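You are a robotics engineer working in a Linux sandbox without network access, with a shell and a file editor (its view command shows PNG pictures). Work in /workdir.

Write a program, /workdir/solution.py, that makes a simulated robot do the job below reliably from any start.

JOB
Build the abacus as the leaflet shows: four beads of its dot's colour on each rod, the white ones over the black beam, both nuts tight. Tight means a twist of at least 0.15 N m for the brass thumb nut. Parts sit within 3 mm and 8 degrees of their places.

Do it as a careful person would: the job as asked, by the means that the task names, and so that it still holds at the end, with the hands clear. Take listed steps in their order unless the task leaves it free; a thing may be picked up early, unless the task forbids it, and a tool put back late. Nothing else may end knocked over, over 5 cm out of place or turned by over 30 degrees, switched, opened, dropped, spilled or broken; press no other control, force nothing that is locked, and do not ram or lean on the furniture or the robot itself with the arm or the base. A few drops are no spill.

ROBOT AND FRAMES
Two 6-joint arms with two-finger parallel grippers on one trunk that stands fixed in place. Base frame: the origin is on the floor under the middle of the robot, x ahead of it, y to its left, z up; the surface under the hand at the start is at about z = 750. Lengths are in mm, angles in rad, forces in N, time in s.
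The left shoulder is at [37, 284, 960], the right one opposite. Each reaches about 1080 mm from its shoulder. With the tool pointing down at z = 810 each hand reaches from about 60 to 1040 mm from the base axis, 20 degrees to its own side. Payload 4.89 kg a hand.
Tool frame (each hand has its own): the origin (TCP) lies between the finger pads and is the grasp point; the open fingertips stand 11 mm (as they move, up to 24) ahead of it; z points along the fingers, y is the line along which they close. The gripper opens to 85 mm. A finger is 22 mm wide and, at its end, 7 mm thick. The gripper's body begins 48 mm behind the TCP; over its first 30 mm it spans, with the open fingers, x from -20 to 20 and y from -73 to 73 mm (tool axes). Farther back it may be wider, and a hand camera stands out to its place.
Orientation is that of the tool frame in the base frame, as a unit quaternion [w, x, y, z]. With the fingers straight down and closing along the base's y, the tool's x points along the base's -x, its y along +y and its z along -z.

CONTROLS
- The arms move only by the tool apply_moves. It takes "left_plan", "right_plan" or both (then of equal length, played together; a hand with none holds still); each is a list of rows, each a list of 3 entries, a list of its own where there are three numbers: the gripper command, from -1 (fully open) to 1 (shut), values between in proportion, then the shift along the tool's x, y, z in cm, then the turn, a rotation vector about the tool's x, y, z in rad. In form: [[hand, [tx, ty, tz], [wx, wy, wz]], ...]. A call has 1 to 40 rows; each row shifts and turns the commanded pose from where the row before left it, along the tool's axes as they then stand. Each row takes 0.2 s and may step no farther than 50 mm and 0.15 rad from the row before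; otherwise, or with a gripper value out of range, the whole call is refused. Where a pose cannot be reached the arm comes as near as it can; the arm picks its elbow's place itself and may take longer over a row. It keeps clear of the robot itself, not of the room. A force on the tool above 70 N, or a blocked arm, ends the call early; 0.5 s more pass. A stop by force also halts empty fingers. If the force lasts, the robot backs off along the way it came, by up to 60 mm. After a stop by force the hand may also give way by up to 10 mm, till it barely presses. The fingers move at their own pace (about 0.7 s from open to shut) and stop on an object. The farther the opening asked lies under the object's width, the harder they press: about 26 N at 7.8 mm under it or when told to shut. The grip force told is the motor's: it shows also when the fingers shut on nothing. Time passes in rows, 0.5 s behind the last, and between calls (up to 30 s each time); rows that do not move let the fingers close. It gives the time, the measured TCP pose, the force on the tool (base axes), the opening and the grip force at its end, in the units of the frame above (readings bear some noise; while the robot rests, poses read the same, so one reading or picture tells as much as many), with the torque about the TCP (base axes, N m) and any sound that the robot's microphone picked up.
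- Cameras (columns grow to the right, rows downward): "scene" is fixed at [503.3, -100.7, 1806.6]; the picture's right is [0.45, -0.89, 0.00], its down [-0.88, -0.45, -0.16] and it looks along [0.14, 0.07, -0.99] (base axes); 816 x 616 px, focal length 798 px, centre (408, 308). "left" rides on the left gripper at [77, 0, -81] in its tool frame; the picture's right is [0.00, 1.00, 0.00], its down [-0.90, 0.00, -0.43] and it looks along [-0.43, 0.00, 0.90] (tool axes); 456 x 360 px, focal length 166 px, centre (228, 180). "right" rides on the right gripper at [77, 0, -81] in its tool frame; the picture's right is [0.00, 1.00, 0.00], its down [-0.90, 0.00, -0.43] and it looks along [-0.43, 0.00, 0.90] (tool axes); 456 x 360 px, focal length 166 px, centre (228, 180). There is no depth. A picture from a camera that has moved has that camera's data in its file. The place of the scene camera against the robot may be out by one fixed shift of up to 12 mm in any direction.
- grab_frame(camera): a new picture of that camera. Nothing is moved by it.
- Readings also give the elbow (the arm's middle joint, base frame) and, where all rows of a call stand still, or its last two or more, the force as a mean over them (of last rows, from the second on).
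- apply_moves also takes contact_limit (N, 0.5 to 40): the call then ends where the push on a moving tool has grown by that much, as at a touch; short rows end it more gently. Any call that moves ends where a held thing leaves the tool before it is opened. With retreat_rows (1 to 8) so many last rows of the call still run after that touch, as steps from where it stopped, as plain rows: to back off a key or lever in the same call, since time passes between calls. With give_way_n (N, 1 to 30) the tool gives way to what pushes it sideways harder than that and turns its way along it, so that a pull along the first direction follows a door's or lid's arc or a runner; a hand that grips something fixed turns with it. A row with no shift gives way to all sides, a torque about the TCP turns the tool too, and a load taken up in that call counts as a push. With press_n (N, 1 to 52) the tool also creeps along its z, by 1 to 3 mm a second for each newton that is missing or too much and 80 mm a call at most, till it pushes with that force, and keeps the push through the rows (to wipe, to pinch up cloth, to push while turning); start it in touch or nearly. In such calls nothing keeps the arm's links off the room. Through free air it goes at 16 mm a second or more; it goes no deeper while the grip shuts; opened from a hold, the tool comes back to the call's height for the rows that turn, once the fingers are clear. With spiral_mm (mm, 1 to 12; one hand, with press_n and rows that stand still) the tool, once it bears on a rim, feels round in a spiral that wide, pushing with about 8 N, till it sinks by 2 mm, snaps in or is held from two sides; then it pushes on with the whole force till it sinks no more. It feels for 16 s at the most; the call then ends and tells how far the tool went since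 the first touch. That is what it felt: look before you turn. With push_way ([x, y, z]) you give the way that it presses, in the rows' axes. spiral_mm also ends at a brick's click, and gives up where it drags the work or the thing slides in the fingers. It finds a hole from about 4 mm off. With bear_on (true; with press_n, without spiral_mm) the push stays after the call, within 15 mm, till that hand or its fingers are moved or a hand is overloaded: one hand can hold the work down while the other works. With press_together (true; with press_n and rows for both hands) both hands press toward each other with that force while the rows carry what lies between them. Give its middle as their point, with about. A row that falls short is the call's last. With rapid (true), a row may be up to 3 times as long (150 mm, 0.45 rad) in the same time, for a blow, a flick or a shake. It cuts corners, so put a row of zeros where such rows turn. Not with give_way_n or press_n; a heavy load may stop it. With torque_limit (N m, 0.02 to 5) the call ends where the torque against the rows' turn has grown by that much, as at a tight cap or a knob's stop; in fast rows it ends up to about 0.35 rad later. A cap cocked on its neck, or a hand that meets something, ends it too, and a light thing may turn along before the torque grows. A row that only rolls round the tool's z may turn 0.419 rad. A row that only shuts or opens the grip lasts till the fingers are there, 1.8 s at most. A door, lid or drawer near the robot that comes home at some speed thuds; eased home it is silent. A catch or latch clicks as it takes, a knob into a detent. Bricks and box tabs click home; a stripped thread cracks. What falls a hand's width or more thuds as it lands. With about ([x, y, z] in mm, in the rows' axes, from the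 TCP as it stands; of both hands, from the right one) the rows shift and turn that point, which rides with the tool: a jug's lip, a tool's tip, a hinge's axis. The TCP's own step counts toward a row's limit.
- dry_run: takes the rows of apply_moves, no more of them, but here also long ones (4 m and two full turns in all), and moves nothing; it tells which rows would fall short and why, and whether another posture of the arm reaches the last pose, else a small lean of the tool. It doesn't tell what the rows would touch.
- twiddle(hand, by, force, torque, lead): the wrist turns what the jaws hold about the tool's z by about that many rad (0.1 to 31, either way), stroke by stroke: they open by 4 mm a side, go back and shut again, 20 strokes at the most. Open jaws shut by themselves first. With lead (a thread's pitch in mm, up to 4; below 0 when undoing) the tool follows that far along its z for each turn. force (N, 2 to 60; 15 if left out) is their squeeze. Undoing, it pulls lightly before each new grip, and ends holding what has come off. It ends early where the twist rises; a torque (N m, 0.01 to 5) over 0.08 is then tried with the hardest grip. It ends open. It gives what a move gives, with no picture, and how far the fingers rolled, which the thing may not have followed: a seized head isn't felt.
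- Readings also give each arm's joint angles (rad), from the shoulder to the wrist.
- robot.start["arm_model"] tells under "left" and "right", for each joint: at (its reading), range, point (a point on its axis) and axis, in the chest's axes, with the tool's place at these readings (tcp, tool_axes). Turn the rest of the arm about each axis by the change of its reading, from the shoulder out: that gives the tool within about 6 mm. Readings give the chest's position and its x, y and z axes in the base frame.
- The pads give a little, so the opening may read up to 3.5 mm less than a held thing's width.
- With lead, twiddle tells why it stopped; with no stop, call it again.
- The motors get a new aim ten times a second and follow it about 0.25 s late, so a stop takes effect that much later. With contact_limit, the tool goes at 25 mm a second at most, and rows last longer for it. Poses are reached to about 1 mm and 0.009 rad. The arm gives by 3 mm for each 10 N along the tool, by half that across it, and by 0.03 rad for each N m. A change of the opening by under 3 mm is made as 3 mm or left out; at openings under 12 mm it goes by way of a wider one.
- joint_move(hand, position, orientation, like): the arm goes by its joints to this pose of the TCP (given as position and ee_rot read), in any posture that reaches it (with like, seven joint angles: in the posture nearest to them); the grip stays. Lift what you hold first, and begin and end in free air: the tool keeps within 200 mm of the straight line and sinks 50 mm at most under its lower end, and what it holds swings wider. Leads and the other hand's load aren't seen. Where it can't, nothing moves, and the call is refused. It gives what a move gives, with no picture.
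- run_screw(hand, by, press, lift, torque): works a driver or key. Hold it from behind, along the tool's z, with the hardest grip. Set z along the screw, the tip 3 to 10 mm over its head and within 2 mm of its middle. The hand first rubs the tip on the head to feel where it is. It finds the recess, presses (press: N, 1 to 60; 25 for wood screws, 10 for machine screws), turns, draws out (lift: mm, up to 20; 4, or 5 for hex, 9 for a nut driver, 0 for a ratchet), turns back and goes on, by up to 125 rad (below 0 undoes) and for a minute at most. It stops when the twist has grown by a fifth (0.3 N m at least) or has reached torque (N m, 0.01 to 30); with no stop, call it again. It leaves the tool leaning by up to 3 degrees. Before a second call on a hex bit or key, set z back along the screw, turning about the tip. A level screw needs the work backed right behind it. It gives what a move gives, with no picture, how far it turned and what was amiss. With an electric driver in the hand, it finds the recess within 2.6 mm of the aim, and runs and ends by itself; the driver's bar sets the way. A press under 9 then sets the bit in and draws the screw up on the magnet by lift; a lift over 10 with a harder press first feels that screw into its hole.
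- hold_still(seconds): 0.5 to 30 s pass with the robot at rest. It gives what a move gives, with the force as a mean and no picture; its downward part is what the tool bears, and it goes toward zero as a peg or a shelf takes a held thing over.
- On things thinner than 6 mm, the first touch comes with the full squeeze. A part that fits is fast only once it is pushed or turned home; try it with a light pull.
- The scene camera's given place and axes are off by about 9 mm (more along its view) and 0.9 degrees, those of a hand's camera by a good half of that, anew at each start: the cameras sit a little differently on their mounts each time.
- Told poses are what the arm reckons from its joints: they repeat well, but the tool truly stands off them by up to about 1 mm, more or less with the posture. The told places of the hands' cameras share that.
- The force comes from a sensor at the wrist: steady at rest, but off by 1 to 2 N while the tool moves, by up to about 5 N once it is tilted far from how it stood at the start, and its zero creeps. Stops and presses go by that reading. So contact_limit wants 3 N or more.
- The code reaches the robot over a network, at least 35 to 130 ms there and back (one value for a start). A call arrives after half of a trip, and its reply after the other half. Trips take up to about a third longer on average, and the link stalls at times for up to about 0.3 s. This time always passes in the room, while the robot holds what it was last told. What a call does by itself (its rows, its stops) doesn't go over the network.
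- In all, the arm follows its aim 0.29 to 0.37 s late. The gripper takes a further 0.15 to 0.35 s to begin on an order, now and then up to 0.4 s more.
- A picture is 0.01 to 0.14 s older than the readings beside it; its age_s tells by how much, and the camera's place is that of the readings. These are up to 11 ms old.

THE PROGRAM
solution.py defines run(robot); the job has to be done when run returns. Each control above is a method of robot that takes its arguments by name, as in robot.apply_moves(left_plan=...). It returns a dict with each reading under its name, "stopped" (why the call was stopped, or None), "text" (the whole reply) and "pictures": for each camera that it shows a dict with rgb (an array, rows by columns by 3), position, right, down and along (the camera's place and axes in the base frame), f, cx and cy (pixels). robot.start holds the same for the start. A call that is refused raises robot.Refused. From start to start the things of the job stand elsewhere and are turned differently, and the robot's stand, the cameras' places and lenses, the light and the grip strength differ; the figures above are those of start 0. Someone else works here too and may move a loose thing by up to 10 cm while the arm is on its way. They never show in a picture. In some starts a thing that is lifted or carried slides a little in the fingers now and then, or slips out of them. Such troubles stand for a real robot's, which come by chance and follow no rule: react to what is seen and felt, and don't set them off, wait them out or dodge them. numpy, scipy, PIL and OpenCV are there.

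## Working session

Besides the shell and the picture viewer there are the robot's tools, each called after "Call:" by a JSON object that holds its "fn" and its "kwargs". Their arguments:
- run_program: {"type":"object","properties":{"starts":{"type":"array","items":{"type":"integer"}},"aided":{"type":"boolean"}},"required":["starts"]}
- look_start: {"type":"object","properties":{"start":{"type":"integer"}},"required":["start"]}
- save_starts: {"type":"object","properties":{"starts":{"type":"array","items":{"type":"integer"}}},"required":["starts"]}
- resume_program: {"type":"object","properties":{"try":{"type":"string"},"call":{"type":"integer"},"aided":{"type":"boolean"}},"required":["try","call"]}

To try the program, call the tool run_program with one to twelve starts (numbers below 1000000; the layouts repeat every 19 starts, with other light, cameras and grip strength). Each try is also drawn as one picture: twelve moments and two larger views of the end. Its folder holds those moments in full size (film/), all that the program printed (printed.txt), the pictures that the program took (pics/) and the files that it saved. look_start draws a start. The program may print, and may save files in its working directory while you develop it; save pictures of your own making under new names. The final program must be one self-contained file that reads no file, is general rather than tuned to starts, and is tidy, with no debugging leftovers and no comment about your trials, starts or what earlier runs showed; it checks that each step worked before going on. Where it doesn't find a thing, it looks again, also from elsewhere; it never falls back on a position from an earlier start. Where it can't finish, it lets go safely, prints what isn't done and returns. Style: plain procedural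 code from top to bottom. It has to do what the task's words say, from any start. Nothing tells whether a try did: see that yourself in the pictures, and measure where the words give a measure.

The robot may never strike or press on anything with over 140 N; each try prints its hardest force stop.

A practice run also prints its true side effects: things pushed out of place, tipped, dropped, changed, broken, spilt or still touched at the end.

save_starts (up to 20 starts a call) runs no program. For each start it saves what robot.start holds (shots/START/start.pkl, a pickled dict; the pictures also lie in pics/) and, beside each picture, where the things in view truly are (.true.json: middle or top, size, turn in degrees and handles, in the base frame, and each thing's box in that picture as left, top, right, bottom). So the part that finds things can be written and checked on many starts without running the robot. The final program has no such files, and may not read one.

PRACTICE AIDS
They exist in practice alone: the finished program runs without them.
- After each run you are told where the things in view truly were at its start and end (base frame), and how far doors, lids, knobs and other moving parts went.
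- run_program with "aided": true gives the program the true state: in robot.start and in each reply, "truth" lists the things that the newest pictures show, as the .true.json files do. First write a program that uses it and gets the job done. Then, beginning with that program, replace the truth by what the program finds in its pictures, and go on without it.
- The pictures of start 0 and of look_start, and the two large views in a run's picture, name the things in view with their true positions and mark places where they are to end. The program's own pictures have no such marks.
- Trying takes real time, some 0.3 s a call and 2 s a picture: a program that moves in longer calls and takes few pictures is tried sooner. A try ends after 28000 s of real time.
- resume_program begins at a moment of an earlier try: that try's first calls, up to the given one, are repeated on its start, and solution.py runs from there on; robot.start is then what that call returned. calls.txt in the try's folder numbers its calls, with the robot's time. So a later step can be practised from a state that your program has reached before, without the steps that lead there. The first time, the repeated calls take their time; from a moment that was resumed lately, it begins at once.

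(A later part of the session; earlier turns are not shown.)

```bash
cd /workdir; cat src/10_head* src/20_pictures* src/30_outline*
```

```text
"""Builds the abacus: coloured beads, black beam, white beads, top bar, two thumb nuts.

Things are found in the scene picture, measured by fitting their outlines to the hand
cameras' pictures, and checked again after each step. Lengths are in mm, angles in rad.
A pose is a pair (position, rotation matrix) in the robot's base frame.
"""
import functools
import itertools

import cv2
import numpy as np
from scipy.ndimage import maximum_filter
from scipy.optimize import least_squares
from scipy.spatial.transform import Rotation

HANDS = ("left", "right")
UP = np.array([0.0, 0.0, 1.0])
DOWN = np.diag([-1.0, 1.0, -1.0])
TABLE_Z, BOARD_Z, PLATE_Z = 750.0, 759.0, 777.0

# The work board in its own frame, with its two rests for the bars.
BOARD = ((-165, -320, -9), (165, 320, 0))
RESTS = (((-50, -285, 0), (-40, -155, 7)), ((80, -285, 0), (90, -155, 7)))
# Until the leaflet is measured, the hands keep off all that lies farther behind the board than this.
LEAFLET_GAP = 25

# The stand's own frame lies on its plate at the foot of the middle rod; y runs along
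# the rods, and the dots lie on the side of -x.
PLATE = (39.3, 108.9, 18.0)
RODS, POSTS = (-45.0, 0.0, 45.0), (-88.0, 88.0)
ROD_TOP, SHOULDER, POST_TOP, STUD_TOP = 134.0, 80.0, 124.0, 145.0
UPRIGHTS = np.array([(0, y, top - down) for ys, top in ((RODS, ROD_TOP), (POSTS, STUD_TOP))
                     for y in ys for down in range(0, 130, 8)])
DOT_X, DOT_R = -27.8, 7.0
BAR = (12.0, 104.0, 6.0)
BEAD_PROFILE = ((8.5, -8.0), (12.8, -3.9), (12.8, 3.9), (8.5, 8.0))
NUT_HEAD = ((12.6, -5.0), (12.6, 3.8), (11.1, 5.5))
NUT_COLLAR = ((8.2, -10.0), (8.2, -5.0))
COLOURS = ("red", "yellow", "blue")
EXTENTS = {"bead": ((-13, -13, -8), (13, 13, 8)), "nut": ((-13, -13, -10), (13, 13, 5.5)),
           "beam": ((-12, -104, -6), BAR), "top bar": ((-12, -104, -6), BAR)}
BARS = ("beam", "top bar")
COUNTS = {"bead": 15, "beam": 1, "top bar": 1, "nut": 2}
LOOK_ALIKE = {("bead", "yellow"), ("nut", None)}

# Heights of a held part's middle over the plate: clear of the tips, and where it is let go.
HOVER = {"bead": ROD_TOP + 12, "beam": STUD_TOP + 10, "top bar": STUD_TOP + 10, "nut": STUD_TOP + 14}
RELEASE = {"bead": ROD_TOP - 18, "beam": SHOULDER + 7, "top bar": POST_TOP + 7, "nut": STUD_TOP + 5}
# How far below its hover a part is surely on.
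ENGAGED = {"bead": 14.0, "beam": 19.0, "top bar": 19.0, "nut": 6.0}
NUT_TORQUE = 0.25

# Ways to hold a thing, best first: how far off the pads' middle, how far the fingertips pass
# the thing's middle, and the room they need. In a pinch they rest on what is in their way.
GRIPS = [(x, depth, 2.2) for x, depth in ((0, 6), (0, 5), (6, 5), (6, 4), (0, 4), (6, 3), (0, 3), (9, 2.5),
                                          (0, 2), (0, 1), (8, 1))]
PINCHES = [(0, depth, -1.5) for depth in range(4, -4, -1)]
OPEN, POST_OPEN, RISE = 38, 28, 40.0
CARRY_Z = BOARD_Z + 52

# The arm: its wrist behind the TCP, its links, and the camera's place in the tool frame.
WRIST, LINK_RADIUS = 242.0, 58.0
CAMERA = np.array([76.9, 0.0, -81.5])
TURN_STEP = np.radians(0.5)

state = {}


class GiveUp(Exception):
    """A step cannot be finished."""


# ---------------------------------------------------------------- geometry

def turn(vector):
    return cv2.Rodrigues(np.asarray(vector, float))[0]


def turn_vector(R):
    return Rotation.from_matrix(R).as_rotvec()


def spin(angle):
    return turn(UP * angle)


def unit(v):
    return v / max(np.linalg.norm(v), 1e-9)


def wrap(angle):
    return (angle + np.pi) % (2 * np.pi) - np.pi


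def heading(v):
    return np.arctan2(v[1], v[0])


def angle_between(a, b):
    return np.arccos(np.clip(unit(a) @ unit(b), -1, 1))


def swing(a, b):
    """The shortest turn that takes direction a to direction b."""
    axis = np.cross(a, b)
    if np.linalg.norm(axis) < 1e-9:
        axis = np.cross(a, [0.6, 0.8, 0.01])
    return turn(unit(axis) * angle_between(a, b))


def apply(pose, points):
    return np.asarray(points, float) @ pose[1].T + pose[0]


def chain(a, b):
    return apply(a, b[0]), a[1] @ b[1]


def invert(pose):
    return -pose[0] @ pose[1], pose[1].T


def shifted(pose, by):
    return pose[0] + by, pose[1]


def circle(r, z, x=0.0, y=0.0):
    a = np.arange(40) * np.pi / 20
    return np.stack([x + r * np.cos(a), y + r * np.sin(a), np.full(40, float(z))], 1)


def lathe(profile, x=0.0, y=0.0):
    return np.vstack([circle(r, z, x, y) for r, z in profile])


def corners(low, high):
    return np.array(list(itertools.product(*zip(low, high))), float)


# ---------------------------------------------------------------- pictures

def make_view(picture, offset, mount):
    """A picture with its camera; offset corrects the arm's reading, mount the camera's seat."""
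    axes = np.array([picture["right"], picture["down"], picture["along"]], float).T
    left, _, right = np.linalg.svd(axes)
    rgb = np.asarray(picture["rgb"], np.float32)
    view = {"told": (picture["position"] + offset, left @ right), "f": picture["f"],
            "centre": np.array([picture["cx"], picture["cy"]]) - 0.5,
            "rgb": rgb, "light": 255 * (rgb / 255) ** 2.2}
    return remount(view, mount)


def remount(view, mount):
    return dict(view, pose=chain(view["told"], (mount[:3], turn(mount[3:6]))))


def project(view, points):
    local = (np.asarray(points, float) - view["pose"][0]) @ view["pose"][1]
    return local[..., :2] / np.maximum(local[..., 2:], 1.0) * view["f"] + view["centre"]


def in_frame(view, pixels, margin=3):
    height, width = view["rgb"].shape[:2]
    return np.all((pixels > margin) & (pixels < (width - 1 - margin, height - 1 - margin)), -1)


def sample(image, pixels, kind=cv2.INTER_LINEAR):
    pixels = np.clip(pixels, -10, 2000).astype(np.float32)
    return cv2.remap(image, pixels[..., 0], pixels[..., 1], kind, borderMode=cv2.BORDER_REPLICATE)


def screened(eye, points, boxes):
    """Which points are hidden from the eye by any of the boxes (pose, low, high)."""
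    hidden = np.zeros(points.shape[:-1], bool)
    for pose, low, high in boxes:
        start = (eye - pose[0]) @ pose[1]
        way = (points - eye) @ pose[1]
        way = np.where(np.abs(way) < 1e-6, 1e-6, way)
        a, b = (np.array(low) - start) / way, (np.array(high) - start) / way
        enter, leave = np.minimum(a, b).max(-1), np.maximum(a, b).min(-1)
        hidden |= (enter < leave) & (enter < 1) & (leave > 0)
    return hidden


def seen(view, points):
    return in_frame(view, project(view, points)) & ~screened(view["pose"][0], points, view["screens"])


def tones(rgb):
    """Redness, yellowness and brightness as logarithms, which shade only shifts."""
    log = np.log(np.maximum(rgb, 0) + 10.0)
    return np.stack([log[..., 0] - log[..., 1], log[..., 1] - log[..., 2], log.mean(-1)], -1)


def tones_at(view, points):
    return tones(sample(view["rgb"], project(view, points)[None])[0])


def plan_view(view, low, high, z, step):
    """The picture laid onto the level z: its grid of places, tones and what is in sight."""
    x, y = np.meshgrid(np.arange(low[0], high[0], step), np.arange(low[1], high[1], step), indexing="ij")
    grid = np.stack([x, y, np.full(x.shape, float(z))], -1)
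    return grid, tones(sample(view["rgb"], project(view, grid))), seen(view, grid)


def patch_mean(image, step, inside):
    """The mean round each pixel over the patch where inside(x, y) holds."""
    reach = int(125 / step)
    x, y = np.mgrid[-reach:reach + 1, -reach:reach + 1] * step
    kernel = inside(x, y).astype(np.float32)
    cut = reach - int(np.abs(np.argwhere(kernel) - reach).max())
    kernel = kernel[cut:len(kernel) - cut, cut:len(kernel) - cut]
    return cv2.filter2D(image.astype(np.float32), -1, kernel / kernel.sum(), borderType=cv2.BORDER_REPLICATE)


def ring(inner, outer, sector=None):
    def inside(x, y):
        r = np.hypot(x, y)
        wedge = sector is None or np.abs(wrap(np.arctan2(y, x) - sector)) <= np.pi / 8
        return (r >= inner) & (r <= outer) & wedge
    return inside


def peaks(score, size, least, count):
    found = np.argwhere((score == maximum_filter(score, size)) & (score > least))
    return sorted(map(tuple, found), key=lambda at: -score[at])[:count]


# ---------------------------------------------------------------- finding things roughly

def spot_stand(view, low, high):
    """Rows of three dots on reddish wood, best first: (the stand's pose, its rods' colours)."""
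    grid, tone, sight = plan_view(view, low, high, PLATE_Z, 1.0)
    rim = patch_mean(tone, 1.0, ring(8.5, 10.5))
    d = patch_mean(tone, 1.0, ring(0, 5)) - rim
    scores = {"red": np.minimum(d[..., 0], d[..., 2] + 0.2), "yellow": np.minimum(d[..., 1], d[..., 2]),
              "blue": -(d[..., 0] + d[..., 1]) / 2}
    spots = [[(name, grid[at], min(scores[name][at], 0.5))
              for at in peaks(scores[name] * sight * (rim[..., 0] > 0.05), 9, 0.06, 25)] for name in COLOURS]
    wood = [[x, y, 0] for x in (-12, 0, 25) for y in (-68, -22, 22, 68)]
    found = []
    for a, b in itertools.product(spots[0], spots[1]):
        if np.linalg.norm(a[1] - b[1]) > np.ptp(RODS) + 8:
            continue
        for c in spots[2]:
            for row in ((a, b, c), (b, a, c), (a, c, b)):
                names, places, values = zip(*row)
                way = places[2] - places[0]
                if abs(np.linalg.norm(way) - np.ptp(RODS)) > 7 or np.linalg.norm(places[0] + way / 2 - places[1]) > 3:
                    continue
                for sign in (1, -1):
                    R = spin(heading(sign * way) - np.pi / 2)
                    pose = (np.mean(places, 0) - R[:, 0] * DOT_X, R)
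                    redness = np.median(tones_at(view, apply(pose, wood))[:, 0])
                    found.append((sum(values) * np.clip(redness, 0.02, 0.4), pose, names[::sign]))
    return [(pose, names) for _, pose, names in sorted(found, key=lambda spot: -spot[0])[:6]]


def spot_round(view, low, high):
    """Spots of a bead's size that differ from what is round them, best first: (score, place)."""
    step, found = 1.5, []
    grid, tone, sight = plan_view(view, low, high, BOARD_Z + 8, step)
    a, b, bright = tone[..., 0], tone[..., 1], tone[..., 2]
    sectors = np.arange(8) * np.pi / 4
    for hue in (a - 0.5 * np.maximum(b - 0.5, 0), -(a + b) / 1.5, b, 0.7 * (bright - (a + 2 * b) / 3)):
        inner = np.sort([patch_mean(hue, step, ring(3, 10, s)) for s in sectors], 0)
        outer = np.sort([patch_mean(hue, step, ring(17, 22, s)) for s in sectors], 0)
        score = (inner[1:5].mean(0) - outer[4:7].mean(0)) * sight
        for i, j in peaks(score, 15, 0.14, 30):
            near = np.s_[max(i - 5, 0):i + 6, max(j - 5, 0):j + 6]
            found.append((score[i, j], grid[near][score[near] > 0.8 * score[i, j]].mean(0)))
    best = []
    for score, place in sorted(found, key=lambda spot: -spot[0]):
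        if all(np.linalg.norm(place - kept) > 17 for _, kept in best):
            best.append((score, place))
    return best


def spot_bars(view, low, high, kind):
    """Strips of a bar's size and colour, best first: (score, pose)."""
    step, found = 3.0, []
    tone = tones(view["rgb"])
    hue = tone[..., 0] - 0.3 * tone[..., 2] if kind == "top bar" else -0.5 * tone[..., 2] - tone[..., 0]
    middle = np.append((np.array(low) + high) / 2, BOARD_Z + 10)
    reach = np.linalg.norm(np.array(high) - low) / 2 + BAR[1] + 30
    square = np.stack(np.meshgrid(*[np.arange(-reach, reach, step)] * 2, [0.0], indexing="ij"), -1)[:, :, 0]
    for yaw in np.radians(np.arange(-90, 90, 4)):
        grid = apply((middle, spin(yaw)), square)
        patches = cv2.blur(sample(hue, project(view, grid)), (7, 5))
        ridge = patches - np.maximum(np.roll(patches, 7, 0), np.roll(patches, -7, 0))
        parts = np.sort([np.roll(ridge, k, 1) for k in range(-31, 32, 7)], 0)
        beyond = np.maximum(np.roll(ridge, 39, 1), 0) + np.maximum(np.roll(ridge, -39, 1), 0)
        score = (parts.mean(0) + parts[2]) / 2 - 0.1 * beyond
        score *= np.all((grid[..., :2] > low) & (grid[..., :2] < high), -1)
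        found += [(score[at], (grid[at], spin(yaw))) for at in peaks(score, 11, 0.06, 3)]
    best = []
    for score, pose in sorted(found, key=lambda spot: -spot[0]):
        if seen(view, pose[0][None])[0] and all(np.linalg.norm(pose[0] - kept[0]) > 35 for _, kept in best):
            best.append((score, pose))
    return best[:3]


# ---------------------------------------------------------------- measuring by outlines

def piece(points, face=0, above=-999.0, behind=False, dark=False, weight=1.0):
    """A convex piece of a shape. With face it is a flat mark seen from that side of z only;
    with behind it counts only where it stands out from the shape's first piece."""
    return {"points": points, "face": face, "above": above, "behind": behind, "dark": dark, "weight": weight}


def bead_shape():
    pieces = [piece(lathe(BEAD_PROFILE))]
    for face in (1, -1):
        pieces.append(piece(circle(3.4, 8 * face), face, dark=True, weight=2.0))
        pieces.append(piece(circle(8.5, 8 * face), face, weight=0.5))
    return pieces


def nut_shape():
    return [piece(lathe(NUT_HEAD)), piece(circle(*NUT_HEAD[-1]), 1), piece(lathe(NUT_COLLAR), behind=True),
            piece(circle(*NUT_COLLAR[0]), -1, weight=0.5), piece(circle(3.0, NUT_COLLAR[0][1]), -1, dark=True)]


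def bar_shape(post_hole):
    pieces = [piece(corners(-np.array(BAR), BAR))]
    holes = [(y, 2.75) for y in RODS] + [(y, post_hole) for y in POSTS]
    for face, (y, r) in itertools.product((1, -1), holes):
        pieces.append(piece(circle(r, BAR[2] * face, 0, y), face, weight=2.0))
    return pieces


def stand_shape():
    pieces = [piece(corners((-PLATE[0], -PLATE[1], -PLATE[2]), (PLATE[0], PLATE[1], -0.5)))]
    for y in RODS:
        pieces.append(piece(circle(DOT_R, 0, DOT_X, y), 1, weight=2.0))
        pieces.append(piece(lathe(((2, 0), (2, ROD_TOP - 2), (1, ROD_TOP)), 0, y), above=30, weight=0.5))
    for y in POSTS:
        for r, low, high in ((8, 0, SHOULDER), (5.5, SHOULDER, POST_TOP), (3, POST_TOP, STUD_TOP)):
            pieces.append(piece(lathe(((r, low), (r, high)), 0, y), above=low + 6))
    return pieces


SHAPES = {"bead": bead_shape(), "beam": bar_shape(6.0), "top bar": bar_shape(3.5), "stand": stand_shape(),
          "nut": nut_shape(), "board": [piece(corners(*BOARD))]}


def outline(view, pose, shape):
    """Points of the shape's outline that are in sight, with normals, weights and darkness."""
    eye, border = apply(invert(pose), view["pose"][0]), None
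    found = [(np.zeros((0, 3)), np.zeros((0, 2)), np.zeros(0), np.zeros(0, bool))]
    for part in shape:
        points = part["points"]
        depth = (apply(pose, points) - view["pose"][0]) @ view["pose"][1][:, 2]
        if depth.min() < 15 or (part["face"] and part["face"] * unit(eye - points.mean(0))[2] < 0.25):
            continue
        pixels = project(view, apply(pose, points))
        a = cv2.convexHull(pixels.astype(np.float32), returnPoints=False)[:, 0]
        b = np.roll(a, -1)
        sides = pixels[b] - pixels[a]
        lengths = np.linalg.norm(sides, axis=1) + 1e-9
        ends = np.cumsum(lengths)
        count = int(np.clip(ends[-1] / 1.5, 12, 400))
        along = (np.arange(count) + 0.5) * ends[-1] / count
        k = np.searchsorted(ends, along)
        t = 1 - (ends[k] - along) / lengths[k]
        t = t / depth[b[k]] / ((1 - t) / depth[a[k]] + t / depth[b[k]])
        local = points[a[k]] + (points[b[k]] - points[a[k]]) * t[:, None]
        normals = np.stack([sides[k, 1], -sides[k, 0]], 1) / lengths[k, None]
        keep = (local[:, 2] > part["above"]) & seen(view, apply(pose, local))
        if part is shape[0]:
            border = (pixels[a[k]], normals)
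        elif part["behind"] and border:
            keep &= np.sum((project(view, apply(pose, local))[:, None] - border[0]) * border[1], 2).max(1) > 0.7
        found.append((local[keep], normals[keep], np.full(keep.sum(), part["weight"]),
                      np.full(keep.sum(), part["dark"])))
    return [np.concatenate(column) for column in zip(*found)]


def edges(view, pixels, normals, dark, width):
    """How far along each normal the nearest clear edge lies, and how clear it is (0 to 1)."""
    taps = np.arange(-width - 1.25, width + 1.3, 0.25)
    lines = pixels[:, None] + normals[:, None] * taps[None, :, None]
    offsets, rows = taps[3:-3], np.arange(len(pixels))

    def slope(image):
        values = sample(image, lines, cv2.INTER_CUBIC)
        change = values[:, 6:] - values[:, :-6]
        return np.linalg.norm(change, axis=2) * (~dark[:, None] | (change.sum(2) > 0))

    strength, fine = slope(view["rgb"]), slope(view["light"])
    k = np.argmax(strength * np.exp(-0.5 * (offsets / width) ** 2), 1)
    clear = np.clip((strength[rows, k] - 6) / 25, 0, 1)
    for _ in range(3):
        k = np.clip(k, 1, len(offsets) - 2)
        k = k - 1 + np.argmax([fine[rows, k - 1], fine[rows, k], fine[rows, k + 1]], 0)
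    clear *= (k > 0) & (k < len(offsets) - 1)
    k = np.clip(k, 1, len(offsets) - 2)
    a, b, c = fine[rows, k - 1], fine[rows, k], fine[rows, k + 1]
    return offsets[k] + 0.25 * np.clip(0.5 * (a - c) / np.minimum(a - 2 * b + c, -1e-6), -1, 1), clear


def fit(arrange, spread, shape, widths=(3, 2, 1.5, 1)):
    """Fits a shape to pictures. arrange(x) gives pairs of a view and the shape's pose in it; x is zero
    within about spread, and edges are sought within each of the widths (pixels) in turn.
    Gives x and the share of the outline that met an edge."""
    spread = np.asarray(spread, float)
    x = np.zeros(len(spread))
    for width in widths:
        matches, weights, clears = [], [], []
        for index, (view, pose) in enumerate(arrange(x)):
            local, normals, weight, dark = outline(view, pose, shape)
            if len(local):
                pixels = project(view, apply(pose, local))
                offsets, clear = edges(view, pixels, normals, dark, width)
                matches.append((index, local, normals, pixels + normals * offsets[:, None]))
                weights.append(weight)
                clears.append(clear)
        if sum(map(len, weights)) < 20:
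            return x, 0.0
        weight, clear = np.concatenate(weights), np.concatenate(clears)

        def misses(values):
            pairs = arrange(values)
            return np.concatenate([np.sum((project(pairs[i][0], apply(pairs[i][1], local)) - goal) * normals, 1)
                                   for i, local, normals, goal in matches])

        miss = misses(x)
        slopes = np.stack([(misses(x + 1e-3 * step) - miss) * 1e3 for step in np.diag(spread)], 1)
        step = np.zeros(len(x))
        for scale in np.geomspace(width, 0.3 * width, 6):
            trust = weight * clear / (1 + ((miss + slopes @ step) / scale) ** 2)
            step = -np.linalg.solve(slopes.T @ (slopes * trust[:, None]) + np.eye(len(x)),
                                    slopes.T @ (trust * miss) + x / spread)
        x = x + step * spread
    share = np.average(clear * np.exp(-0.5 * ((miss + slopes @ step) / 0.5) ** 2), weights=weight)
    return x, share


def nudged(pose, x):
    return pose[0] + x[:3], turn(x[3:6]) @ pose[1]


def fit_pose(views, pose, shape, spread, widths=(3, 2, 1.5, 1)):
    """The pose that fits best near the given one; spread is for its shifts and turns."""
    x, share = fit(lambda x: [(view, nudged(pose, x)) for view in views], spread, shape, widths)
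    return nudged(pose, x), share
```

```bash
cd /workdir; cat src/40_motion* src/50_survey*
```

```text
# ---------------------------------------------------------------- the arms and the room

def tool(hand):
    w, x, y, z = state["now"][hand + "_ee_rot"]
    place = np.array(state["now"][hand + "_position"], float) + state["offsets"][hand]
    return place, Rotation.from_quat([x, y, z, w]).as_matrix()


def gap(hand):
    return state["now"][hand + "_finger_gap"]


def side(hand):
    return 1 if hand == "left" else -1


def other(hand):
    return "right" if hand == "left" else "left"


def posture(hand, pose):
    """The arm at a pose: how far it is stretched, its last joint's angle and its wrist's place."""
    p, R = pose
    root = state["roots"][hand]
    wrist = p - WRIST * R[:, 2] - root
    bearing = heading(wrist) + side(hand) * np.arcsin(min(134 / np.hypot(*wrist[:2]), 1))
    across = spin(bearing)[:, 1]
    out = unit(np.cross(R[:, 2], across))
    inner = wrist - 100 * out
    stretch = np.linalg.norm(inner - (inner @ across) * across)
    if abs(R[:, 2] @ across) > 0.85:
        stretch = np.inf
    return stretch, np.arctan2(out @ R[:, 1], -out @ R[:, 0]), root + inner, across


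def reaches(hand, pose, spare=0.0):
    stretch, roll = posture(hand, pose)[:2]
    return 260 < stretch < 810 - spare and abs(roll) < 2.85


def finger_tip(opening):
    """How far the fingertips stand ahead of the TCP."""
    return np.interp(opening, (0, 26, 40, 55, 70, 85), (24.0, 23.7, 23.0, 20.8, 17.0, 11.5))


def hand_boxes(opening):
    """The gripper as boxes (low, high) in the tool frame; the fingers' ends come first."""
    half, tip = opening / 2, finger_tip(opening)
    fingers = [((-11, half, tip - 8), (11, half + 7.5, tip)), ((-11, half, tip - 40), (11, half + 14, tip - 8)),
               ((-20, min(half, 14), -60), (20, half + 34, tip - 40))]
    boxes = []
    for low, high in fingers:
        boxes += [(low, high), ((low[0], -high[1], low[2]), (high[0], -low[1], high[2]))]
    return boxes + [((-22, -70, -103), (22, 70, -48)), ((-40, -40, -290), (40, 40, -85)),
                    ((-58, -22, -126), (-35, 22, -85)), ((40, -15, -125), (100, 15, -80))]


def box_points(low, high, step):
    axes = [np.linspace(a, b, int(np.ceil((b - a) / step)) + 1) for a, b in zip(low, high)]
    points = np.stack(np.meshgrid(*axes), -1).reshape(-1, 3)
    return points[np.any((points == low) | (points == high), 1)]


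@functools.lru_cache(None)
def hand_points(opening):
    return np.vstack([box_points(low, high, 8 if k < 4 else 20) for k, (low, high) in enumerate(hand_boxes(opening))])


def distance_to(points, box):
    pose, low, high = box
    local = (points - pose[0]) @ pose[1]
    out = np.maximum(np.array(low) - local, local - np.array(high))
    return np.linalg.norm(np.maximum(out, 0), axis=-1) + np.minimum(out.max(-1), 0)


def clearance(points, boxes):
    """The least distance from the points to any box; below 0 inside one."""
    middle = points.mean(0)
    size = np.linalg.norm(points - middle, axis=1).max()
    least = np.inf
    for box in boxes:
        if distance_to(middle, box) - size < least:
            least = min(least, distance_to(points, box).min())
    return least


def room_for(hand, pose, opening, boxes):
    """How much room the fingers' ends have at a pose, and how much the rest of the hand and wrist."""
    points = hand_points(round(opening))
    ends = points[:, 2] > finger_tip(opening) - 30
    _, _, inner, across = posture(hand, pose)
    links = np.vstack([inner + np.outer(np.arange(-15, 136, 10) * side(hand), across),
                       np.linspace(inner, apply(pose, (0, 0, -WRIST)), 11)])
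    rest = min(clearance(apply(pose, points[~ends]), boxes), clearance(links, boxes) - LINK_RADIUS)
    if state["stand"] is not None:
        body = [(pose, low, high) for low, high in hand_boxes(opening)[4:]]
        rest = min(rest, clearance(apply(state["stand"], UPRIGHTS), body) - 3)
    return clearance(apply(pose, points[ends]), boxes), rest


def lean_and_yaw(hand, pose):
    """An orientation as the lean of the fingers and a yaw that stays within the wrist's range."""
    lean = swing(-UP, pose[1][:, 2])
    yaw = heading((lean.T @ pose[1] @ DOWN)[:, 0])
    middle = heading(posture(hand, pose)[3]) - np.pi / 2
    return np.append(turn_vector(lean)[:2], middle + wrap(yaw - middle))


def oriented(lean_x, lean_y, yaw):
    return turn([lean_x, lean_y, 0]) @ spin(yaw) @ DOWN


def between(hand, a, b, step):
    """Poses from a to b (without a), at most step and 0.12 rad apart."""
    first, last = lean_and_yaw(hand, a), lean_and_yaw(hand, b)
    count = int(np.ceil(max(np.linalg.norm(b[0] - a[0]) / step, np.linalg.norm(last - first) / 0.12, 1)))
    return [(a[0] + (b[0] - a[0]) * t, oriented(*(first + (last - first) * t)))
            for t in np.arange(1, count + 1) / count]


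# ---------------------------------------------------------------- moving

def play(hand, steps, **options):
    """Runs rows (shift in mm, turn) of one hand; tells whether they ran to their end."""
    command = 1 - 2 * state["opening"][hand] / 85
    rows = [[command, [float(v) / 10 for v in shift], [float(v) for v in rotation]] for shift, rotation in steps]
    for first in range(0, len(rows), 40):
        state["now"] = state["robot"].apply_moves(**{hand + "_plan": rows[first:first + 40]}, **options)
        if state["now"]["stopped"]:
            return False
    return True


def follow(hand, poses, **options):
    steps, last = [], tool(hand)
    for pose in poses:
        shift, rotation = chain(invert(last), pose)
        steps.append((shift, turn_vector(rotation)))
        last = pose
    return play(hand, steps, **options)


def glide(hand, goal, step=30.0, **options):
    return follow(hand, between(hand, tool(hand), goal, step), **options)


def shift_to(hand, place, step=30.0, **options):
    """A straight shift in whole mm along the tool's axes, which the arm makes exactly."""
    shift = np.round(apply(invert(tool(hand)), place))
    count = int(np.ceil(np.linalg.norm(shift) / step))
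    return count == 0 or play(hand, [(shift / count, np.zeros(3))] * count, **options)


def settle(hand, goal):
    """Brings the tool to a pose close by, as exactly as the arm's smallest steps allow."""
    for _ in range(2):
        rotation = np.round(turn_vector(tool(hand)[1].T @ goal[1]) / TURN_STEP) * TURN_STEP
        if np.linalg.norm(rotation) > 0.1:
            glide(hand, goal)
        elif rotation.any():
            play(hand, [(np.zeros(3), rotation)])
    shift_to(hand, goal[0])


def set_fingers(hand, opening):
    state["opening"][hand] = opening
    for _ in range(3):
        before = gap(hand)
        play(hand, [(np.zeros(3), np.zeros(3))])
        if abs(gap(hand) - opening) < 2 or (opening == 0 and abs(gap(hand) - before) < 0.5):
            return


def low_routes(start, goal, held):
    """Ways that carry a thing close over the board and climb only near their upper end."""
    low, high = sorted((start, goal), key=lambda pose: pose[0][2])
    level = low[0][2] + max(CARRY_Z - apply(low, held["grip"][0])[2], 0)
    if high[0][2] - level < 50:
        return
    top = np.append(high[0][:2], level)
    feet = [top + r * spin(k * np.pi / 6)[:, 0] for r in (75, 110, 150, 200, 260) for k in range(12)]
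    for foot in sorted(feet, key=lambda foot: np.linalg.norm(foot - top) + 0.15 * np.linalg.norm(foot - low[0])
                       - 0.7 * min(edge_distance(foot), 130)):
        for over in (0, 25) if edge_distance(foot) > 25 else ():
            crest = (np.append(foot[:2], high[0][2] + over), high[1])
            stops = [low, (foot, low[1]), crest, shifted(high, UP * over), high]
            yield stops if low is start else stops[::-1]


def high_routes(hand, start, goal):
    """The straight way, then ways that rise ever higher and draw in toward the shoulder."""
    def raised(pose, z, back):
        inward = unit((state["roots"][hand] - pose[0]) * (1, 1, 0))
        return shifted(pose, UP * max(z - pose[0][2], 0) + back * inward)

    yield [start, goal]
    for back, z in itertools.product((0, 70, 140), (860, 910, 960, 1000, 1050)):
        yield [start, raised(start, z, back), raised(goal, z, back), goal]


def back_routes(hand, start, goal):
    """Ways that first go back along the way by which the hand came."""
    trail = [start] + state["trails"][hand][::-1]
    for count in range(1, len(trail)):
        for stops in high_routes(hand, trail[count], goal):
            yield trail[:count] + stops


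def poses_along(hand, stops, step):
    legs = [(a, b) for a, b in zip(stops, stops[1:])
            if np.linalg.norm(a[0] - b[0]) > 0.5 or np.abs(a[1] - b[1]).max() > 0.005]
    return [pose for a, b in legs for pose in between(hand, a, b, step)]


def travel(hand, goal):
    """Takes the hand, and what it holds, to a pose by a way that keeps clear; tells whether it got there."""
    start, boxes, held = tool(hand), obstacles(hand), state["held"][hand]
    load = held and apply(held["grip"], box_points(*EXTENTS[held["kind"]], 6))

    def room(pose):
        if not reaches(hand, pose, -4):
            return -99.0
        return min(*room_for(hand, pose, gap(hand), boxes), clearance(apply(pose, load), boxes) if held else np.inf)

    def margin(stops, least):
        worst = np.inf
        for pose in stops[1:-1] + poses_along(hand, stops, 15):
            wanted = min([18.0 if held else 25.0] + [free + 0.15 * np.linalg.norm(pose[0] - end) for end, free in ends])
            worst = min(worst, room(pose) - wanted)
            if worst < least:
                break
        return worst

    def widest(routes, least):
        best = (least, None)
        for stops in routes:
            best = max(best, (margin(stops, best[0]), stops), key=lambda option: option[0])
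            if best[0] >= 0:
                break
        return best[1]

    ends = [(start[0], room(start) - 2), (goal[0], room(goal) - 2)]
    route = (held and widest(low_routes(start, goal, held), -0.01) or widest(high_routes(hand, start, goal), -12)
             or widest(back_routes(hand, start, goal), -12))
    if route is None:
        return False
    state["trails"][hand] = (state["trails"][hand] + route[:-1])[-10:]
    if not follow(hand, poses_along(hand, route, 25 if held else 40)):
        return False
    if 2.5 < np.linalg.norm(tool(hand)[0] - goal[0]) < 15:
        glide(hand, goal)
    return np.linalg.norm(tool(hand)[0] - goal[0]) < 5


def rest_pose(hand):
    return np.array([300.0, 430.0 * side(hand), 1050.0]), DOWN


def parked(hand):
    return np.linalg.norm(tool(hand)[0] - rest_pose(hand)[0]) < 10


def park(hand):
    if not parked(hand):
        travel(hand, rest_pose(hand))


def look(camera):
    """A new picture. A hand's camera is placed so that it agrees with the arm's own readings."""
    picture = state["robot"].grab_frame(camera=camera)["pictures"][camera]
    offset, screens = np.zeros(3), []
    if camera in HANDS:
        state["discords"][camera].append(apply(tool(camera), CAMERA) - state["offsets"][camera] - picture["position"])
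        offset = state["offsets"][camera] + np.mean(state["discords"][camera], 0)
        screens = [(tool(camera), np.array(low) - 1, np.array(high) + 1) for low, high in hand_boxes(gap(camera))[:7]]
    return dict(make_view(picture, offset, state["mounts"][camera]), screens=screens,
                tools={hand: tool(hand) for hand in HANDS})


# ---------------------------------------------------------------- the room

def place_on_stand(y, z):
    return chain(state["stand"], (np.array([0.0, y, z]), np.eye(3)))


def fitted_boxes():
    return [(place_on_stand(y, z), *EXTENTS[kind]) for kind, y, z in state["fitted"]]


def stand_boxes():
    """The stand, its plate first, and all that is fitted to it."""
    if state["stand"] is None:
        return []
    boxes = [((-PLATE[0], -PLATE[1], -PLATE[2]), (PLATE[0], PLATE[1], 0))]
    boxes += [((-2, y - 2, 0), (2, y + 2, ROD_TOP)) for y in RODS]
    for y, (r, top) in itertools.product(POSTS, ((8, SHOULDER), (5.5, POST_TOP), (3, STUD_TOP))):
        boxes.append(((-r, y - r, 0), (r, y + r, top)))
    return [(state["stand"], low, high) for low, high in boxes] + fitted_boxes()


def thing_box(thing):
    return (thing["pose"], *EXTENTS[thing["kind"]])


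def leaflet_box():
    """The leaflet leans back from its foot, which lies close behind the board."""
    x, yaw = state["leaflet"]
    foot = (np.array([BOARD[1][0] + x, 0, BOARD[0][2]]), spin(yaw) @ turn([0, 0.5, 0]))
    return chain(state["board"], foot), (0, -300, -10), (100, 300, 320)


def floors():
    """Boxes round the table, the board and its rests."""
    boxes = [((np.zeros(3), np.eye(3)), (0, -2000, 0), (2000, 2000, TABLE_Z))]
    return boxes + [(state["board"], low, high) for low, high in (BOARD,) + RESTS if state["board"] is not None]


def fixtures(but=None):
    """Boxes round the table and all that stands or lies on it, but for one thing."""
    boxes = floors() + stand_boxes() + ([leaflet_box()] if state["board"] is not None else [])
    return boxes + [thing_box(thing) for thing in state["things"]
                    if but is None or np.linalg.norm(thing["pose"][0] - but["pose"][0]) > 6]


def obstacles(hand):
    """Boxes round all that a hand has to keep clear of, the other hand included."""
    return fixtures() + [(tool(other(hand)), low, high) for low, high in hand_boxes(gap(other(hand)))]


def edge_distance(place):
    """How far inside the board's edge a place lies."""
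    return np.min(np.array(BOARD[1][:2]) - np.abs(apply(invert(state["board"]), place)[:2]))


def floor_at(place):
    """The height of what lies under a place: the stand's plate, the board or the table."""
    if np.all(np.abs(apply(invert(state["stand"]), place)[:2]) < PLATE[:2]):
        return PLATE_Z
    return BOARD_Z if edge_distance(place) > 0 else TABLE_Z


def leaning(yaw, lean):
    """The tool turned by yaw and leaning about its closing line; a lean over 0 lowers the camera."""
    return spin(yaw) @ DOWN @ turn([0, -lean, 0])


def view_from(hand, target, distance, yaw=0.0, lean=0.0, in_open=False):
    """Takes the hand's camera to a view of the target, near the wanted yaw and lean, and looks."""
    boxes, screens = obstacles(hand), stand_boxes() if in_open else []
    turns = itertools.product(np.radians(np.arange(-135, 136, 15)), np.radians(np.arange(0, 51, 10)))
    for a, b in sorted(turns, key=lambda t: np.hypot(t[0] - yaw, 2 * (t[1] - lean))):
        R = leaning(a, b)
        eye = target - distance * R @ unit(np.array([-0.15, 0, 1]))
        pose = (eye - R @ CAMERA, R)
        if not reaches(hand, pose, 5) or screened(eye, target + circle(12, 0), screens).mean() > 0.3:
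            continue
        if min(room_for(hand, pose, gap(hand), boxes)) > 25:
            return look(hand) if travel(hand, pose) else None
    return None


# ---------------------------------------------------------------- the stand and the cameras

def among_parts(view):
    """The view with the fitted parts and the held things marked as hiding what is behind them."""
    held = [(chain(view["tools"][hand], state["held"][hand]["grip"]), *EXTENTS[state["held"][hand]["kind"]])
            for hand in HANDS if state["held"][hand]]
    return dict(view, screens=view["screens"] + fitted_boxes() + held)


def sight_stand(view, low, high):
    """The stand as one picture shows it, whatever the camera's errors are; or None."""
    best, result = 0.35, None
    for guess, colours in spot_stand(view, low, high):
        screens = [(chain(guess, (np.array([0, y, z]), np.eye(3))), *EXTENTS[kind]) for kind, y, z in state["fitted"]]
        pose, share = fit_pose([dict(view, screens=view["screens"] + screens)], guess, SHAPES["stand"],
                               (8, 8, 8, 0.03, 0.03, 0.05), (4, 3, 3, 2, 1.5, 1))
        if share > best and state["colours"] in (None, colours):
            best, result = share, (pose, colours)
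    return result


def upright(pose):
    return np.append(pose[0][:2], PLATE_Z), spin(heading(pose[1][:, 0]))


def track_stand(views):
    """Measures the stand again, also where it has been moved; tells whether it was seen."""
    for attempt in range(3):
        if attempt == 2:
            found = sight_stand(views[-1], state["stand"][0][:2] - 220, state["stand"][0][:2] + 220)
            if found is None:
                return False
            state["stand"] = upright(found[0])
        pose, share = fit_pose([among_parts(view) for view in views], upright(state["stand"]), SHAPES["stand"],
                               (8, 8, 0.3, 1e-4, 1e-4, 0.1), ((3, 2, 1.5, 1), (8, 6, 4, 3, 2, 1.5, 1))[attempt % 2])
        if share > 0.45:
            state["stand"] = pose
            return True
    return False


def calibrate(hand):
    """Finds how the hand's camera sits, from pictures of the stand from several sides."""
    views, poses = [], []
    for yaw, lean, distance in ((0, 10, 310), (50, 10, 270), (35, 40, 220), (0, 50, 210), (-35, 40, 220),
                                (-50, 10, 270), (-90, 0, 280), (-20, 30, 250), (20, 30, 250), (90, 0, 280)):
        view = view_from(hand, state["stand"][0], distance, np.radians(yaw), np.radians(lean))
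        found = view and sight_stand(view, state["stand"][0][:2] - 190, state["stand"][0][:2] + 190)
        if not found:
            continue
        if poses and np.linalg.norm(found[0][0] - poses[-1][0]) > 25:
            views, poses = [], []
        views.append(view)
        poses.append(found[0])
        state["stand"] = upright(found[0])
        if len(views) == 7:
            break
    if len(views) < 4:
        return []

    def arrange(x):
        return [(remount(view, x), (state["stand"][0] + x[6:9], spin(x[9]) @ state["stand"][1])) for view in views]

    marks = corners((-30, -90, 0), (30, 90, 60))
    spread = np.array([5, 5, 10, 0.012, 0.012, 0.012, 10, 10, 2, 0.05])
    rough = least_squares(lambda x: np.concatenate(
        [(project(moved, apply(stand, marks)) - project(view, apply(pose, marks))).ravel()
         for (moved, stand), view, pose in zip(arrange(x), views, poses)] + [x / spread]),
        np.zeros(10), loss="soft_l1", x_scale=spread).x
    x, share = fit(lambda x: arrange(rough + x), spread, SHAPES["stand"], (2, 1.5, 1, 1))
    if share < 0.45:
        return []
    pairs = arrange(rough + x)
    state["mounts"][hand] = (rough + x)[:6]
    state["offsets"][hand] += UP * (PLATE_Z - pairs[0][1][0][2])
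    state["stand"] = upright(pairs[0][1])
    return [view for view, _ in pairs]


def board_behind(stand):
    """Where the board is to be sought: the stand is set out at the middle of its far half."""
    return chain(stand, (np.array([-60.0, 0, -PLATE[2]]), np.eye(3)))


def calibrate_scene(view):
    """Corrects the scene camera by the stand and the board, which the hands have measured."""
    found = sight_stand(view, state["stand"][0][:2] - 120, state["stand"][0][:2] + 120)
    if found is None:
        return
    start = np.append((state["stand"][0] - found[0][0]) @ view["pose"][1], np.zeros(3))
    shape = SHAPES["stand"] + [piece(apply(chain(invert(state["stand"]), state["board"]), corners(*BOARD)))]
    pivot = apply(invert(view["pose"]), state["stand"][0])

    def mount(x):
        return start + np.append(x[:3] + pivot - turn(x[3:]) @ pivot, x[3:])

    x, share = fit(lambda x: [(remount(view, mount(x)), state["stand"])], (3, 3, 12, 0.01, 0.01, 0.015),
                   shape, (5, 4, 3, 2, 1.5, 1))
    state["mounts"]["scene"] = mount(x) if share > 0.3 else start


def find_leaflet(view):
    """The leaflet's foot is the nearest long edge on the table behind the board."""
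    feet = np.array(list(itertools.product(range(LEAFLET_GAP, 120), np.arange(-20, 21) / 80)))
    line = np.outer(np.arange(-120, 121, 8), (0, 1, 0))
    points = np.array([apply((np.array([BOARD[1][0] + x, 0, BOARD[0][2]]), spin(yaw)), line) for x, yaw in feet])
    near, far = (tones(sample(view["rgb"], project(view, apply(state["board"], points + (x, 0, 0))))) for x in (1, 7))
    contrast = np.linalg.norm(far - near, axis=2).clip(0, 0.5).mean(1)
    state["leaflet"] = feet[np.argmax(contrast - np.abs(feet) @ (0.004, 0.05))]


def find_stand():
    """The stand from the scene picture, else from the hands' pictures of the table."""
    for hand in HANDS:
        park(hand)
    found = sight_stand(look("scene"), (400, -500), (1150, 500))
    for hand, x, y in itertools.product(HANDS, (600, 800), (250, 0)):
        if found is None:
            park(other(hand))
            target = np.array([x, y * side(hand), BOARD_Z])
            view = view_from(hand, target, 380)
            found = view and sight_stand(view, target[:2] - 300, target[:2] + 300)
    if not found:
        raise GiveUp("the stand is nowhere to be seen")
    state["stand"], state["colours"] = upright(found[0]), found[1]


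def get_bearings():
    """Finds the stand, the board and the leaflet, and how all three cameras sit."""
    find_stand()
    state["board"] = board_behind(state["stand"])
    first, views = state["board"], []
    for hand in HANDS:
        for _ in range(3):
            taken = calibrate(hand)
            if taken:
                break
            find_stand()
        else:
            raise GiveUp("the %s hand's camera does not make out the stand" % hand)
        views += [dict(view, screens=view["screens"] + stand_boxes()) for view in taken]
        park(hand)
    state["board"] = max((fit_pose(views, guess, SHAPES["board"], (30, 30, 0.05, 1e-4, 1e-4, 0.05), (8, 6, 4, 3, 2, 1))
                          for guess in (board_behind(state["stand"]), first)), key=lambda result: result[1])[0]
    view = look("scene")
    calibrate_scene(view)
    find_leaflet(remount(view, state["mounts"]["scene"]))
```

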